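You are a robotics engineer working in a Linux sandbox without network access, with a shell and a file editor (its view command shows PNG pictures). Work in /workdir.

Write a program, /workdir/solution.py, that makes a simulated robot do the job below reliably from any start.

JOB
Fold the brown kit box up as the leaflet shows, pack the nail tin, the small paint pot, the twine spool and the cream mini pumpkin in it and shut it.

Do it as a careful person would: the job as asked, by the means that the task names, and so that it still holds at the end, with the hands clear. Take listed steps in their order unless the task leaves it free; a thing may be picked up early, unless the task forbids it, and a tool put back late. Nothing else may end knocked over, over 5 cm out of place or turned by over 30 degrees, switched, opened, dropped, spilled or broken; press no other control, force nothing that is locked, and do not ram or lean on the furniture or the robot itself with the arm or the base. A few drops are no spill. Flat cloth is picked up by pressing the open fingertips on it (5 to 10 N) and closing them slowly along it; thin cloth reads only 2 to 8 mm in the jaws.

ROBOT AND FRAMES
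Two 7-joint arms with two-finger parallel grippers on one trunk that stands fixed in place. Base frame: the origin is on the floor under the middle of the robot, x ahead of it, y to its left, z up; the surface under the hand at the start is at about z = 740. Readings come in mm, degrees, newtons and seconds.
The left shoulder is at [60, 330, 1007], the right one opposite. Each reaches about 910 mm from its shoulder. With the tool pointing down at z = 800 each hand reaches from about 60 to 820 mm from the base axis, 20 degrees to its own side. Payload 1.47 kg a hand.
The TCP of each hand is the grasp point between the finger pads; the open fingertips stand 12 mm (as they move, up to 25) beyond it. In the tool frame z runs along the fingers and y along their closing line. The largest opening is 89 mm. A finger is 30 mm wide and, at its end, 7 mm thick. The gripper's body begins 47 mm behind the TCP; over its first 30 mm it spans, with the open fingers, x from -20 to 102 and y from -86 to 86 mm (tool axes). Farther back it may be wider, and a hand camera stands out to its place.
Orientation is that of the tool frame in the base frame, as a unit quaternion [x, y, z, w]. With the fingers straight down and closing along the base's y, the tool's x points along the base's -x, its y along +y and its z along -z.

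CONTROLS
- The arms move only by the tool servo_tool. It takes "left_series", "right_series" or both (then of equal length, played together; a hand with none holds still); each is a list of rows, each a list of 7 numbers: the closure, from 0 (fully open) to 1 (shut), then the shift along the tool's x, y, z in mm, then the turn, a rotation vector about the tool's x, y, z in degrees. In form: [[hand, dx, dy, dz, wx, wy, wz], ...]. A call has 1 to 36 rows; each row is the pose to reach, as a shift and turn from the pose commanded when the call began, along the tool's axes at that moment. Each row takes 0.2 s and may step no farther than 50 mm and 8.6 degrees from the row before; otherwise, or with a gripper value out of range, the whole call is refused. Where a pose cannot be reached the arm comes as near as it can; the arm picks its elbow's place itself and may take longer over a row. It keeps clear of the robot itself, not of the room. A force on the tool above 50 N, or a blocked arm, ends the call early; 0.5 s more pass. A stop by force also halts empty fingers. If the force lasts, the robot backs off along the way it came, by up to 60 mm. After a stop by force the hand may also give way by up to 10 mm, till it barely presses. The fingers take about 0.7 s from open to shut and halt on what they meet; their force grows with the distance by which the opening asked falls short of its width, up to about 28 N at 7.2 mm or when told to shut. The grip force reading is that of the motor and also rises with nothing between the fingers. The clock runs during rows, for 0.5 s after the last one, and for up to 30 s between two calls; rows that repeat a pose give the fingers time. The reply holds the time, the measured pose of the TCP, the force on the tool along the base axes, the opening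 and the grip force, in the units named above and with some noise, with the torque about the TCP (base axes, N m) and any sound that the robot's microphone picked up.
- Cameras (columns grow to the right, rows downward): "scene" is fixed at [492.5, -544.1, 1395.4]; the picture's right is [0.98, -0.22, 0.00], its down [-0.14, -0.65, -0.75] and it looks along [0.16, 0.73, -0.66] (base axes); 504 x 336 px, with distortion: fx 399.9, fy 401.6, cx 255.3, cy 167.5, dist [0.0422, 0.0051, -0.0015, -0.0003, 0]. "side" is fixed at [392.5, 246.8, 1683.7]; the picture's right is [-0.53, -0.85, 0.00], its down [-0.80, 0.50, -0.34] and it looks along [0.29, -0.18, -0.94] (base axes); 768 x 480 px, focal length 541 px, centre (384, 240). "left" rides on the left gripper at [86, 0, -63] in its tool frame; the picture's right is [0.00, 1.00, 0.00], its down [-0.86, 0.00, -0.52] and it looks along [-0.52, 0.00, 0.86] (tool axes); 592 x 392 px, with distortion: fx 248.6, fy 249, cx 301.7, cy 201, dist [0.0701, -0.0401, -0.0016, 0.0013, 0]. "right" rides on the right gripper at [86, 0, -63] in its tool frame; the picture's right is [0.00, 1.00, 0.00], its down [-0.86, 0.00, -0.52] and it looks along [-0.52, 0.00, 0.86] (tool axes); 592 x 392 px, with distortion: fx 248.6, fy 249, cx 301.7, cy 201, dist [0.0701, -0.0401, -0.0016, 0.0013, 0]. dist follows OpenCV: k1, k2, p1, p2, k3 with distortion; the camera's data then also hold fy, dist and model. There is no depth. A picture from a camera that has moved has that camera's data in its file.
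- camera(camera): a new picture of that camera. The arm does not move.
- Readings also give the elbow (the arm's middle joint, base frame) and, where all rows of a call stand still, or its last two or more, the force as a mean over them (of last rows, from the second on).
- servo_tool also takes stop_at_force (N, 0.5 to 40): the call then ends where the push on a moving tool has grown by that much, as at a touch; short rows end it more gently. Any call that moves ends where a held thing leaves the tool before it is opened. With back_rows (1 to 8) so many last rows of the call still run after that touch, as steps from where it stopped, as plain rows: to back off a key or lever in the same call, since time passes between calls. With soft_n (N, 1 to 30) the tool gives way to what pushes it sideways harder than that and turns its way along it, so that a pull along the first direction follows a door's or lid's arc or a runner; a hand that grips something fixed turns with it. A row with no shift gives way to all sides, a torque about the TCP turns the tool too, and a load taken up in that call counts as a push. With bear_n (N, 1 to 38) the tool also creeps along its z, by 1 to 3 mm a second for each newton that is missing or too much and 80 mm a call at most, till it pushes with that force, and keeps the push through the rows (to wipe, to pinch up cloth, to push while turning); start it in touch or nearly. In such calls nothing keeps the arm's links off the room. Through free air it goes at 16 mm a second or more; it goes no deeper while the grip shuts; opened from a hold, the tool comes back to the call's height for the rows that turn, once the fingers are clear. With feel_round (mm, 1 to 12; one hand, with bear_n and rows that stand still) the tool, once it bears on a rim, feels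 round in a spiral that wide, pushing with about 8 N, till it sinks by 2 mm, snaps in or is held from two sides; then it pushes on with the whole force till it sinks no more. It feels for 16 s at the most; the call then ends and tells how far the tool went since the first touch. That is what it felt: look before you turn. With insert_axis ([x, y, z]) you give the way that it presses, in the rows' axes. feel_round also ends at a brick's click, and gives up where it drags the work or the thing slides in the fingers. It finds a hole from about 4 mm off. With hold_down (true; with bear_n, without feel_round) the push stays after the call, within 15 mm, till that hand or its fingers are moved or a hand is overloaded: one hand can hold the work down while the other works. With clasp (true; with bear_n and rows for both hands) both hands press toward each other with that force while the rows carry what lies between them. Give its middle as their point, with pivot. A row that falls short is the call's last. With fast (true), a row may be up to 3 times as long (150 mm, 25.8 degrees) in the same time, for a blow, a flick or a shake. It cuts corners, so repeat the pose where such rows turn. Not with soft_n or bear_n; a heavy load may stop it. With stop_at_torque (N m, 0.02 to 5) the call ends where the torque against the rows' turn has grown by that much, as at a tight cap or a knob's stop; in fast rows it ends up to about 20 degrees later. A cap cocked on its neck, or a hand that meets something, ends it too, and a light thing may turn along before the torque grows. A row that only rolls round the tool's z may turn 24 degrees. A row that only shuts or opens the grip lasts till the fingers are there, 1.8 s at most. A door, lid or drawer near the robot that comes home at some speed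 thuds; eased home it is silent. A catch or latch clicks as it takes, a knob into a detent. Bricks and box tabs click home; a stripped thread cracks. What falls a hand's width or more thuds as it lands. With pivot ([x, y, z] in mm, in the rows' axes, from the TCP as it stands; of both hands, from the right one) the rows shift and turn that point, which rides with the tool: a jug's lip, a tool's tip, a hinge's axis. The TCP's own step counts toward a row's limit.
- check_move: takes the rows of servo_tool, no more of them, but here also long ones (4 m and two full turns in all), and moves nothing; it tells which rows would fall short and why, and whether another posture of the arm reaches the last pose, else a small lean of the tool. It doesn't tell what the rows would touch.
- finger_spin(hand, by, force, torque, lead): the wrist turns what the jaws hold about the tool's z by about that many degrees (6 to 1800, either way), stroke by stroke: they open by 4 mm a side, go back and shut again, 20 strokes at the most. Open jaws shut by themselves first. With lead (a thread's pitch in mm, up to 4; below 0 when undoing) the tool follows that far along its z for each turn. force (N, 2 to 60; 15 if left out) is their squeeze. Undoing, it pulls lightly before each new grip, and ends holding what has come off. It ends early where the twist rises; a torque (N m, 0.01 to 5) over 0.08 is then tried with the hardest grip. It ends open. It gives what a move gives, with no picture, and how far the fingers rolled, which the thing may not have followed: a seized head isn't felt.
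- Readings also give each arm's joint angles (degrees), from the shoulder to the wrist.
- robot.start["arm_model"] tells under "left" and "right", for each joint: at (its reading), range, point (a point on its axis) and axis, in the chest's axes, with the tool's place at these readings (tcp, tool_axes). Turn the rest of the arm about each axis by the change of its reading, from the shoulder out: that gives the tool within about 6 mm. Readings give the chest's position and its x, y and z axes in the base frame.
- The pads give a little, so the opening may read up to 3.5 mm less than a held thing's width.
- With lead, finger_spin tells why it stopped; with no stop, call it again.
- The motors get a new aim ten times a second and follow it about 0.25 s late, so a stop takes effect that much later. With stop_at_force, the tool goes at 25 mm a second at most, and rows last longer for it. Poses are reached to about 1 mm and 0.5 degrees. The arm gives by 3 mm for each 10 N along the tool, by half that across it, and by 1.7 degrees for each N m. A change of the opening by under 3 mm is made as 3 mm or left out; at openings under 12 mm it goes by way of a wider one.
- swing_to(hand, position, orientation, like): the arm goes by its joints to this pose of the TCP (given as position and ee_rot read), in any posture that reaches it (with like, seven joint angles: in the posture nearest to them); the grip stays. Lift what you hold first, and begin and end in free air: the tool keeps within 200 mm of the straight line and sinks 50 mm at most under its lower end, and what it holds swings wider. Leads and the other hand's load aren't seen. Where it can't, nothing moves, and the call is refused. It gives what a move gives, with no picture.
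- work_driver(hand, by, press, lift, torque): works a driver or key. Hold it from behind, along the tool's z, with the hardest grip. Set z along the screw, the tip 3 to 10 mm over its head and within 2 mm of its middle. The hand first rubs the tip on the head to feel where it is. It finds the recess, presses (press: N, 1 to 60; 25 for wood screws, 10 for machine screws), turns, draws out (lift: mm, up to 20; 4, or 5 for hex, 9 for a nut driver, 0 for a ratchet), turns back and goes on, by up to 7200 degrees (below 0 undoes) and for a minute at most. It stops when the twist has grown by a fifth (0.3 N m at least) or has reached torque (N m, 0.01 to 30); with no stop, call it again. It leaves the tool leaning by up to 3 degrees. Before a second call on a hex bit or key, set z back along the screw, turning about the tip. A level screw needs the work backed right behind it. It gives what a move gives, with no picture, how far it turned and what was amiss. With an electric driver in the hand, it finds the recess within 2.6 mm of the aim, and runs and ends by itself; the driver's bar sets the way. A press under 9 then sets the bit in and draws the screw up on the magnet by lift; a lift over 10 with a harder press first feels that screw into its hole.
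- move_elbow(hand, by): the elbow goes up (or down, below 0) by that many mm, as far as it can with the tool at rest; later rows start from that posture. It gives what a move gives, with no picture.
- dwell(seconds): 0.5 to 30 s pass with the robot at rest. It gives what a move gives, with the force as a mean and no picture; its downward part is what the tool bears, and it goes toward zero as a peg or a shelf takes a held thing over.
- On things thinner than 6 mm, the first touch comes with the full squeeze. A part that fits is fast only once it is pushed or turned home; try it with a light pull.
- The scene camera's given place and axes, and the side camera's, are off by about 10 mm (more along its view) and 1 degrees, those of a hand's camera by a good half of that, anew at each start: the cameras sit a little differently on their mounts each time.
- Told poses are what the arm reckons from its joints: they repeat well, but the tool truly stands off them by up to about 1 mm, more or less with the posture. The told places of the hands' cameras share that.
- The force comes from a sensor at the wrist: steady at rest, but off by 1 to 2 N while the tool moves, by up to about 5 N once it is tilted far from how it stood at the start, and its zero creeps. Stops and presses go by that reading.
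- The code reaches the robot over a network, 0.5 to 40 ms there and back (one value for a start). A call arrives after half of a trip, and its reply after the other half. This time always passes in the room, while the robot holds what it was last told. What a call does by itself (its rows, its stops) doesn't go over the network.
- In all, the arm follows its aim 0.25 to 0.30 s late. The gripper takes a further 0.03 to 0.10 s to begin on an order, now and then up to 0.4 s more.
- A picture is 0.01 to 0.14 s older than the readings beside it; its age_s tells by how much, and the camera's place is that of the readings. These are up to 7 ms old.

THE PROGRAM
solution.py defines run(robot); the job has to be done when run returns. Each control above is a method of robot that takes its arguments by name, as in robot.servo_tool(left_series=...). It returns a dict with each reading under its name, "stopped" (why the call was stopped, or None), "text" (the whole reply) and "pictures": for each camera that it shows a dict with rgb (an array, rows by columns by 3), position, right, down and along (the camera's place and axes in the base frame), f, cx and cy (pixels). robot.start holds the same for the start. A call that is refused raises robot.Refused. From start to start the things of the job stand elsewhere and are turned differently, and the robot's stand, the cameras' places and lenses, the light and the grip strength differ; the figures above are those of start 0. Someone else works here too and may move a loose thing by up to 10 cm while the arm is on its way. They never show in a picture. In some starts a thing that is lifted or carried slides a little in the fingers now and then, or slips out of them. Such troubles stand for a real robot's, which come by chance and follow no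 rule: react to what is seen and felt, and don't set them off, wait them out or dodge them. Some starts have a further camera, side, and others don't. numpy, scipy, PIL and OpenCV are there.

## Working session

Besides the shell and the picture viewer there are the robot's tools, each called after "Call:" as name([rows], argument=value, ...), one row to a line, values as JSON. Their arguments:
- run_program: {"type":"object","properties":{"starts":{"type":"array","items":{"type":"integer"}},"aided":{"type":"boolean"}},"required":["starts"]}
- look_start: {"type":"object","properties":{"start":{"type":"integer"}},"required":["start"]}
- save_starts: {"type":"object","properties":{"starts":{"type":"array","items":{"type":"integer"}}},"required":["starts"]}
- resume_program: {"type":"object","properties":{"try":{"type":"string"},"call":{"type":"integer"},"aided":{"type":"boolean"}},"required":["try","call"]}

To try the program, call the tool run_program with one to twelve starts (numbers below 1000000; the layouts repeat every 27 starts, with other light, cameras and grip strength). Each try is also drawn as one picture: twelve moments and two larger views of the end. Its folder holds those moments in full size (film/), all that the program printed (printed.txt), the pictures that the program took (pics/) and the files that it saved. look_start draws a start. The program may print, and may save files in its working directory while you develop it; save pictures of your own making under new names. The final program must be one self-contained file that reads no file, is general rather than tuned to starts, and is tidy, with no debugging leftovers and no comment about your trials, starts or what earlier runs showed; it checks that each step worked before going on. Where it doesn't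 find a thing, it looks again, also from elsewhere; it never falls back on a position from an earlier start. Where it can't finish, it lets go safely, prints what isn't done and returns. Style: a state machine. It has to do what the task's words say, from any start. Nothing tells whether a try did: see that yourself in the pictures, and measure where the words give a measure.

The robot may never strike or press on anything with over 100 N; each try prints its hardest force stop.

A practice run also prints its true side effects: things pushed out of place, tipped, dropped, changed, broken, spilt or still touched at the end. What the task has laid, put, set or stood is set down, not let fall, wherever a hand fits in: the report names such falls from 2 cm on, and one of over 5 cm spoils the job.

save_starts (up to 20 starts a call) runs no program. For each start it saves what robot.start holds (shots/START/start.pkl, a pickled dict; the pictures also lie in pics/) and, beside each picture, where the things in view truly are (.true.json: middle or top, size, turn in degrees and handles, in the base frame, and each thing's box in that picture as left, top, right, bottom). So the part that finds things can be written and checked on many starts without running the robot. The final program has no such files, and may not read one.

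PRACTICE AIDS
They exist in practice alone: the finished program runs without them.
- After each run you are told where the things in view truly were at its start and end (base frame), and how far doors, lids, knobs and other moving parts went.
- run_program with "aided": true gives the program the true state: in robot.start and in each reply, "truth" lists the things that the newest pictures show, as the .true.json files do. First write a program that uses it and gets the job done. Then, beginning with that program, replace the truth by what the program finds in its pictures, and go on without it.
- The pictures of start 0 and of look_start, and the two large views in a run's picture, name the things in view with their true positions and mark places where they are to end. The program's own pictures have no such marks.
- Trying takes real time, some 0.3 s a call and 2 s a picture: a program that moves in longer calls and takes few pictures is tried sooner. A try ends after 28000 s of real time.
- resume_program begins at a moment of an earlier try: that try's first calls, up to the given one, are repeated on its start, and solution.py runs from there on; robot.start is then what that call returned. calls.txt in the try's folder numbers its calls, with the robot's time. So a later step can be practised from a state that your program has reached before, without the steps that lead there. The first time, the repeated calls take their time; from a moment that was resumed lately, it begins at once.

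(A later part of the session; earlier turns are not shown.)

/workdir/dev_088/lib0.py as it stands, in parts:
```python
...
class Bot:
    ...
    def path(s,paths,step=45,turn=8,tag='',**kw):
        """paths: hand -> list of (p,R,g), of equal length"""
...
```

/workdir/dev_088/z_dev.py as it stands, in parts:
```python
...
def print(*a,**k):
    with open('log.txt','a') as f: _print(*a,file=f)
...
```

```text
truly, parts that move: brown kit box right lid wing turns from 90 (shut) to 0 (open) degrees: 0 at the start, -0.1 to 126.6 on the way, 87.8 at the end; brown kit box right back ear turns from 90 (shut) to 0 (open) degrees: 0 at the start, -0.1 to 172 on the way, 99.1 at the end; brown kit box lid turns from 90 (shut) to 0 (open) degrees: 0 at the start, -2.2 to 90.4 on the way, 90.4 at the end; brown kit box back wall turns from 90 (shut) to 0 (open) degrees: -0 at the start, -0.6 to 90.7 on the way, 90.3 at the end; brown kit box lid flap turns from 90 (shut) to 0 (open) degrees: 0 at the start, 0 to 139.6 on the way, 89.9 at the end; brown kit box right side turns from 90 (shut) to 0 (open) degrees: 0 at the start, 0 to 133.2 on the way, 89.9 at the end; brown kit box left lid wing turns from 90 (shut) to 0 (open) degrees: 0 at the start, 0 to 126.6 on the way, 87.7 at the end; brown kit box right front ear turns from 90 (shut) to 0 (open) degrees: -0 at the start, -0.4 to 146.3 on the way, 89.6 at the end
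Trouble in pick: stopped in row 7 (left hand): the held thing left the tool; the commanded pose is now the measured one
The box is folded, packed and shut.

start 140: the program ran to its end; ended at 604 s after 362 calls; force stops 0; side effects: none; picture: runs/092_start140/film.png
truly, at the start (base frame, mm): brown kit box middle [613.0, 75.0, 741.0], turned 162.0 degrees; nail tin middle [801.0, 246.0, 753.0], turned 151.0 degrees; brown kit box inside top [613.0, 73.0, 743.0], turned 162.0 degrees; small paint pot middle [773.0, -63.0, 757.0], turned 14.0 degrees; twine spool middle [743.0, -185.0, 757.0], turned 129.0 degrees; cream mini pumpkin middle [855.0, -82.0, 758.0], turned -141.0 degrees; brown kit box lid flap middle [518.0, -212.0, 741.0], turned to 0.0 degrees (shut 90.0, open 0.0); brown kit box right lid wing middle [452.0, -93.0, 741.0], turned to 0.0 degrees (shut 90.0, open 0.0); brown kit box right side middle [508.0, 109.0, 741.0], turned to 0.0 degrees (shut 90.0, open 0.0); brown kit box lid middle [548.0, -121.0, 741.0], turned to 0.0 degrees (shut 90.0, open 0.0); brown kit box right front ear middle [542.0, 211.0, 741.0], turned to -0.0 degrees (shut 90.0, open 0.0); brown kit box right back ear middle [475.0, 9.0, 741.0], turned to 0.0 degrees (shut 90.0, open 0.0); brown kit box left lid wing middle [643.0, -156.0, 741.0], turned to 0.0 degrees (shut 90.0, open 0.0); brown kit box front wall middle [646.0, 175.0, 741.0], turned to -0.0 degrees (shut 90.0, open 0.0); brown kit box back wall middle [580.0, -26.0, 741.0], turned to -0.0 degrees (shut 90.0, open 0.0); brown kit box wall top middle [655.0, 201.0, 741.0], turned to -0.0 degrees (shut 90.0, open 0.0)
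truly, at the end (base frame, mm): brown kit box inside top [508.0, 67.0, 743.0], turned 179.0 degrees; brown kit box wall top middle [510.0, 147.0, 790.0], turned to 79.5 degrees (shut 90.0, open 0.0); brown kit box front wall middle [510.0, 150.0, 766.0], turned to 89.5 degrees (shut 90.0, open 0.0); brown kit box inner wall middle [510.0, 143.0, 767.0], turned to 99.5 degrees (shut 90.0, open 0.0); brown kit box lid flap middle [510.0, 139.0, 767.0], turned to 88.2 degrees (shut 90.0, open 0.0); brown kit box lid middle [508.0, 63.0, 788.0], turned to 91.9 degrees (shut 90.0, open 0.0); brown kit box back wall middle [506.0, -14.0, 766.0], turned to 89.3 degrees (shut 90.0, open 0.0); brown kit box left lid wing middle [591.0, 63.0, 769.0], turned to 87.7 degrees (shut 90.0, open 0.0); brown kit box left side middle [595.0, 66.0, 766.0], turned to 89.4 degrees (shut 90.0, open 0.0); brown kit box right side middle [422.0, 70.0, 766.0], turned to 89.6 degrees (shut 90.0, open 0.0); stake side middle [635.0, 500.0, 769.0], turned -90.0 degrees; wheel rack middle [635.0, 530.0, 748.0], turned -90.0 degrees; large wheel middle [577.0, 560.0, 775.0], turned 180.0 degrees; small wheel middle [687.0, 560.0, 769.0], turned 0.0 degrees
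truly, parts that move: brown kit box lid flap turns from 90 (shut) to 0 (open) degrees: 0 at the start, 0 to 139.5 on the way, 88.2 at the end; brown kit box right lid wing turns from 90 (shut) to 0 (open) degrees: 0 at the start, 0 to 127.5 on the way, 87.8 at the end; brown kit box right side turns from 90 (shut) to 0 (open) degrees: 0 at the start, 0 to 135.1 on the way, 89.6 at the end; brown kit box lid turns from 90 (shut) to 0 (open) degrees: 0 at the start, -1.9 to 91.9 on the way, 91.9 at the end; brown kit box right front ear turns from 90 (shut) to 0 (open) degrees: -0 at the start, -1.6 to 146.4 on the way, 89.6 at the end; brown kit box right back ear turns from 90 (shut) to 0 (open) degrees: 0 at the start, -1.6 to 166.9 on the way, 92.4 at the end; brown kit box left lid wing turns from 90 (shut) to 0 (open) degrees: 0 at the start, 0 to 126 on the way, 87.7 at the end; brown kit box front wall turns from 90 (shut) to 0 (open) degrees: -0 at the start, -0 to 90.4 on the way, 89.5 at the end
The box is folded, packed and shut.

start 141: the program ran to its end; ended at 614 s after 362 calls; force stops 0; side effects: none; picture: runs/092_start141/film.png
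truly, at the start (base frame, mm): brown kit box middle [575.0, 188.0, 741.0], turned 164.0 degrees; nail tin middle [814.0, 194.0, 753.0], turned -35.0 degrees; brown kit box inside top [575.0, 187.0, 743.0], turned 164.0 degrees; small paint pot middle [691.0, -50.0, 757.0], turned 160.0 degrees; twine spool middle [781.0, 76.0, 757.0], turned -11.0 degrees; cream mini pumpkin middle [810.0, -169.0, 758.0], turned 17.0 degrees; brown kit box right front ear middle [498.0, 322.0, 741.0], turned to -0.0 degrees (shut 90.0, open 0.0); brown kit box wall top middle [612.0, 317.0, 741.0], turned to -0.0 degrees (shut 90.0, open 0.0); brown kit box front wall middle [604.0, 290.0, 741.0], turned to -0.0 degrees (shut 90.0, open 0.0); brown kit box inner wall middle [619.0, 342.0, 741.0], turned to 0.0 degrees (shut 90.0, open 0.0); brown kit box lid flap middle [493.0, -102.0, 741.0], turned to 0.0 degrees (shut 90.0, open 0.0); brown kit box right side middle [469.0, 219.0, 741.0], turned to 0.0 degrees (shut 90.0, open 0.0); brown kit box left front ear middle [711.0, 262.0, 741.0], turned to -0.0 degrees (shut 90.0, open 0.0); stake side middle [585.0, 550.0, 769.0], turned -90.0 degrees; brown kit box lid middle [519.0, -10.0, 741.0], turned to 0.0 degrees (shut 90.0, open 0.0); brown kit box right lid wing middle [421.0, 15.0, 741.0], turned to 0.0 degrees (shut 90.0, open 0.0)
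truly, at the end (base frame, mm): brown kit box wall top middle [509.0, 147.0, 790.0], turned to 78.6 degrees (shut 90.0, open 0.0); brown kit box front wall middle [509.0, 151.0, 766.0], turned to 89.5 degrees (shut 90.0, open 0.0); brown kit box inner wall middle [508.0, 144.0, 767.0], turned to 100.4 degrees (shut 90.0, open 0.0); brown kit box lid flap middle [508.0, 140.0, 768.0], turned to 90.2 degrees (shut 90.0, open 0.0); brown kit box lid middle [507.0, 64.0, 788.0], turned to 90.2 degrees (shut 90.0, open 0.0); brown kit box back wall middle [505.0, -12.0, 766.0], turned to 90.6 degrees (shut 90.0, open 0.0); brown kit box left lid wing middle [590.0, 66.0, 770.0], turned to 87.7 degrees (shut 90.0, open 0.0); brown kit box left side middle [594.0, 67.0, 766.0], turned to 89.3 degrees (shut 90.0, open 0.0); brown kit box right lid wing middle [424.0, 69.0, 770.0], turned to 87.7 degrees (shut 90.0, open 0.0); brown kit box right side middle [420.0, 71.0, 766.0], turned to 89.5 degrees (shut 90.0, open 0.0); stake side middle [585.0, 550.0, 769.0], turned -90.0 degrees; wheel rack middle [585.0, 580.0, 748.0], turned -90.0 degrees; large wheel middle [527.0, 610.0, 775.0], turned 180.0 degrees
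truly, parts that move: brown kit box right front ear turns from 90 (shut) to 0 (open) degrees: -0 at the start, -2.1 to 146 on the way, 89.6 at the end; brown kit box wall top turns from 90 (shut) to 0 (open) degrees: -0 at the start, -0 to 81.1 on the way, 78.6 at the end; brown kit box front wall turns from 90 (shut) to 0 (open) degrees: -0 at the start, -0 to 90.2 on the way, 89.5 at the end; brown kit box inner wall turns from 90 (shut) to 0 (open) degrees: 0 at the start, 0 to 111.5 on the way, 100.4 at the end; brown kit box lid flap turns from 90 (shut) to 0 (open) degrees: 0 at the start, 0 to 139.5 on the way, 90.2 at the end; brown kit box right side turns from 90 (shut) to 0 (open) degrees: 0 at the start, 0 to 135.4 on the way, 89.5 at the end; brown kit box left front ear turns from 90 (shut) to 0 (open) degrees: -0 at the start, -1.7 to 146.3 on the way, 89.6 at the end; brown kit box lid turns from 90 (shut) to 0 (open) degrees: 0 at the start, -2.2 to 90.2 on the way, 90.2 at the end
The box is folded, packed and shut.

start 142: the program ran to its end; ended at 595 s after 348 calls; force stops 0; side effects: none; picture: runs/092_start142/film.png
truly, at the start (base frame, mm): brown kit box middle [534.0, -58.0, 741.0], turned 177.0 degrees; nail tin middle [828.0, 58.0, 753.0], turned 180.0 degrees; brown kit box inside top [534.0, -60.0, 743.0], turned 177.0 degrees; small paint pot middle [743.0, 19.0, 757.0], turned 83.0 degrees; twine spool middle [794.0, -303.0, 757.0], turned 88.0 degrees; cream mini pumpkin middle [790.0, -132.0, 758.0], turned 21.0 degrees; brown kit box right back ear middle [418.0, -157.0, 741.0], turned to 0.0 degrees (shut 90.0, open 0.0); brown kit box right lid wing middle [422.0, -262.0, 741.0], turned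 to 0.0 degrees (shut 90.0, open 0.0); brown kit box lid middle [523.0, -264.0, 741.0], turned to 0.0 degrees (shut 90.0, open 0.0); brown kit box back wall middle [528.0, -164.0, 741.0], turned to -0.0 degrees (shut 90.0, open 0.0); brown kit box right side middle [423.0, -52.0, 741.0], turned to 0.0 degrees (shut 90.0, open 0.0); brown kit box right front ear middle [429.0, 55.0, 741.0], turned to -0.0 degrees (shut 90.0, open 0.0); brown kit box inner wall middle [542.0, 102.0, 741.0], turned to 0.0 degrees (shut 90.0, open 0.0); brown kit box wall top middle [541.0, 75.0, 741.0], turned to -0.0 degrees (shut 90.0, open 0.0); brown kit box lid flap middle [518.0, -360.0, 741.0], turned to 0.0 degrees (shut 90.0, open 0.0); brown kit box front wall middle [539.0, 47.0, 741.0], turned to -0.0 degrees (shut 90.0, open 0.0)
truly, at the end (base frame, mm): brown kit box inside top [508.0, 68.0, 743.0], turned 178.0 degrees; brown kit box wall top middle [511.0, 148.0, 790.0], turned to 80.6 degrees (shut 90.0, open 0.0); brown kit box front wall middle [511.0, 151.0, 766.0], turned to 89.5 degrees (shut 90.0, open 0.0); brown kit box inner wall middle [511.0, 144.0, 767.0], turned to 98.4 degrees (shut 90.0, open 0.0); brown kit box lid flap middle [511.0, 141.0, 767.0], turned to 89.9 degrees (shut 90.0, open 0.0); brown kit box lid middle [508.0, 65.0, 788.0], turned to 90.5 degrees (shut 90.0, open 0.0); brown kit box back wall middle [505.0, -12.0, 766.0], turned to 90.7 degrees (shut 90.0, open 0.0); brown kit box left lid wing middle [591.0, 65.0, 769.0], turned to 87.7 degrees (shut 90.0, open 0.0); brown kit box left side middle [595.0, 66.0, 766.0], turned to 89.4 degrees (shut 90.0, open 0.0); brown kit box right lid wing middle [425.0, 70.0, 769.0], turned to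 87.8 degrees (shut 90.0, open 0.0); brown kit box right side middle [421.0, 72.0, 766.0], turned to 89.5 degrees (shut 90.0, open 0.0); stake side middle [585.0, 450.0, 769.0], turned -90.0 degrees; wheel rack middle [585.0, 480.0, 748.0], turned -90.0 degrees; large wheel middle [527.0, 510.0, 775.0], turned 180.0 degrees; small wheel middle [637.0, 510.0, 769.0], turned 0.0 degrees; wagon pumpkin middle [745.0, 480.0, 766.0], turned -90.0 degrees
truly, parts that move: brown kit box right back ear turns from 90 (shut) to 0 (open) degrees: 0 at the start, -2.8 to 166.4 on the way, 95.1 at the end; brown kit box right lid wing turns from 90 (shut) to 0 (open) degrees: 0 at the start, 0 to 126.7 on the way, 87.8 at the end; brown kit box lid turns from 90 (shut) to 0 (open) degrees: 0 at the start, -2.1 to 90.5 on the way, 90.5 at the end; brown kit box back wall turns from 90 (shut) to 0 (open) degrees: -0 at the start, -0.8 to 90.7 on the way, 90.7 at the end; brown kit box right side turns from 90 (shut) to 0 (open) degrees: 0 at the start, 0 to 135.8 on the way, 89.5 at the end; brown kit box right front ear turns from 90 (shut) to 0 (open) degrees: -0 at the start, -2.8 to 146.6 on the way, 89.6 at the end; brown kit box inner wall turns from 90 (shut) to 0 (open) degrees: 0 at the start, 0 to 111.5 on the way, 98.4 at the end; brown kit box wall top turns from 90 (shut) to 0 (open) degrees: -0 at the start, -0 to 82.6 on the way, 80.6 at the end
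The box is folded, packed and shut.
```

```bash
cd /workdir; cmp solution.py runs/092_start142/solution.py && echo same; cat > /tmp/mont.py <<'E'
import glob,cv2,numpy as np,os,json
rows=[[],[]]
for d in sorted(glob.glob('/workdir/runs/092_start*')):
    L=sorted(glob.glob(d+'/pics/*_side.png'),key=lambda p:int(os.path.basename(p).split('_')[0]))
    def hand(p,cam,off):
        n=int(os.path.basename(p).split('_')[0]); return d+f'/pics/{n+off:03d}_{cam}.png'
    for k,p in enumerate((L[-4],L[-1])):
        s=d[-3:]; cam,off=(('right',-2) if s in('136','138') else ('left',-3))
        f=hand(p,cam,off); im=cv2.imread(f)
        if im is None: print('missing',f); im=np.zeros((392,592,3),np.uint8)
        im=cv2.resize(im[0:290,90:510],(378,261)); cv2.putText(im,s+' '+os.path.basename(f),(4,16),0,.55,(0,0,255),2); rows[k].append(im)
for k,n in enumerate(('packed12','shut12')):
    cv2.imwrite(f'/workdir/pics/{n}.png',np.vstack([np.hstack(rows[k][i:i+4]) for i in (0,4,8)]))
E
python3 /tmp/mont.py
```

```text
same
```

View /workdir/pics/packed12.png

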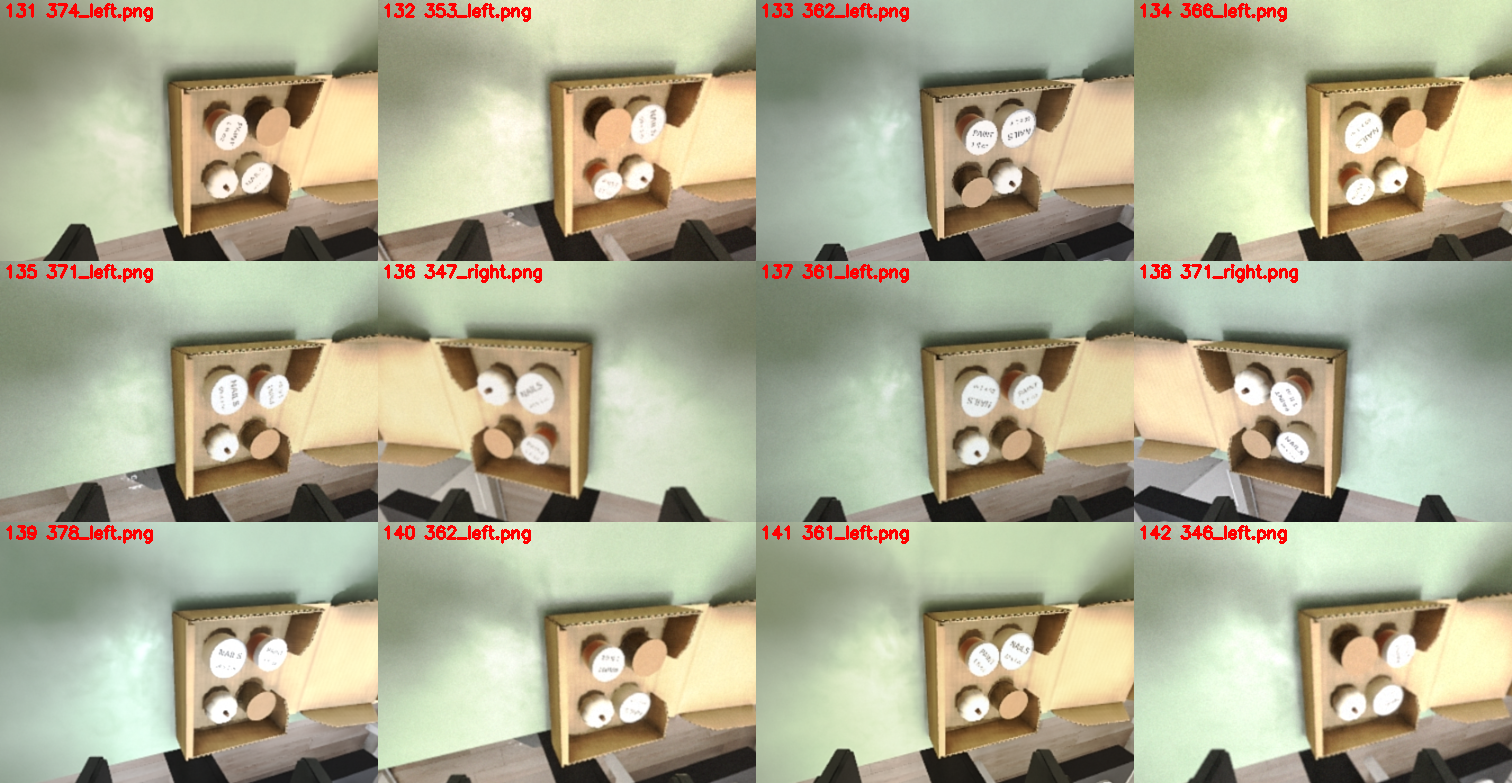

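View /workdir/pics/shut12.png

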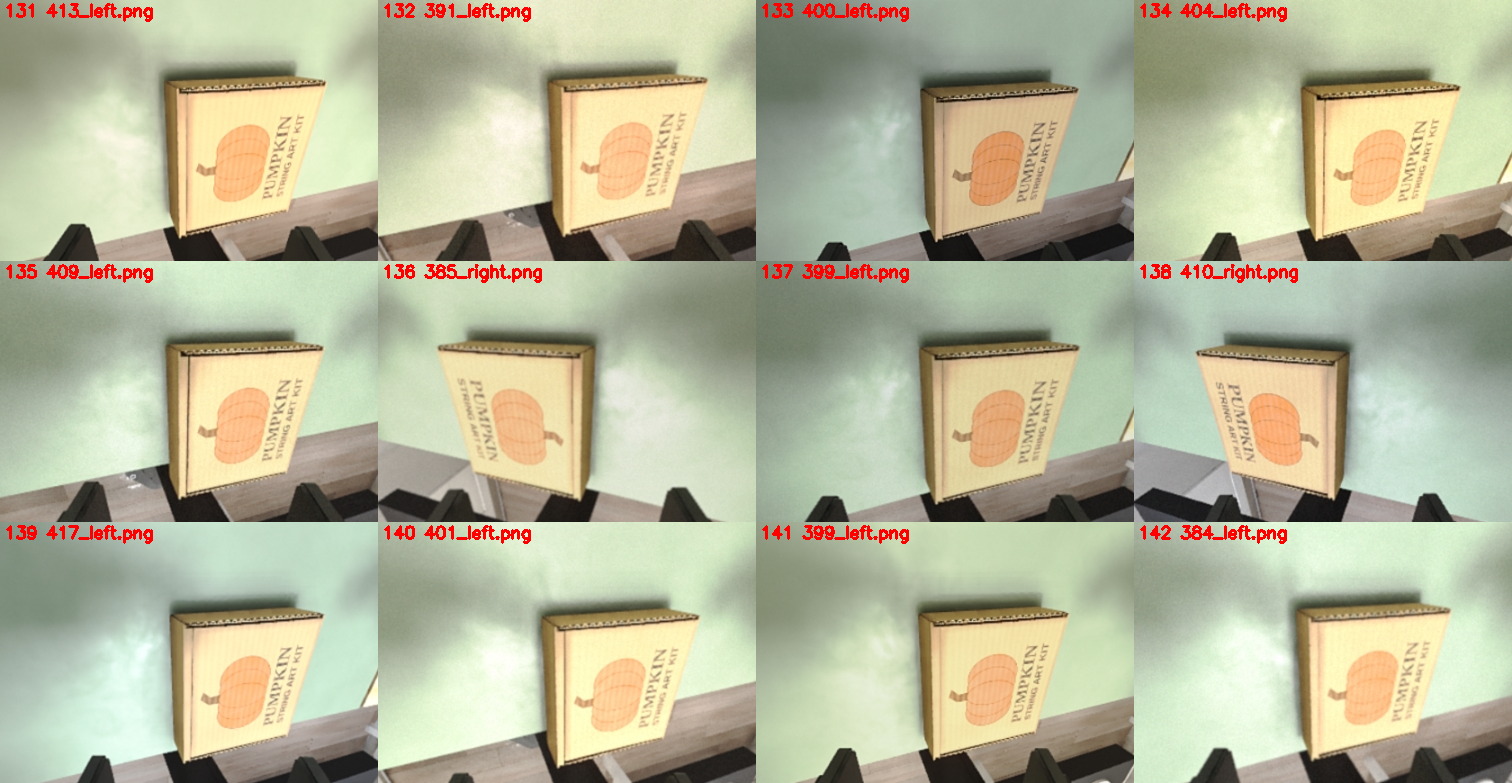

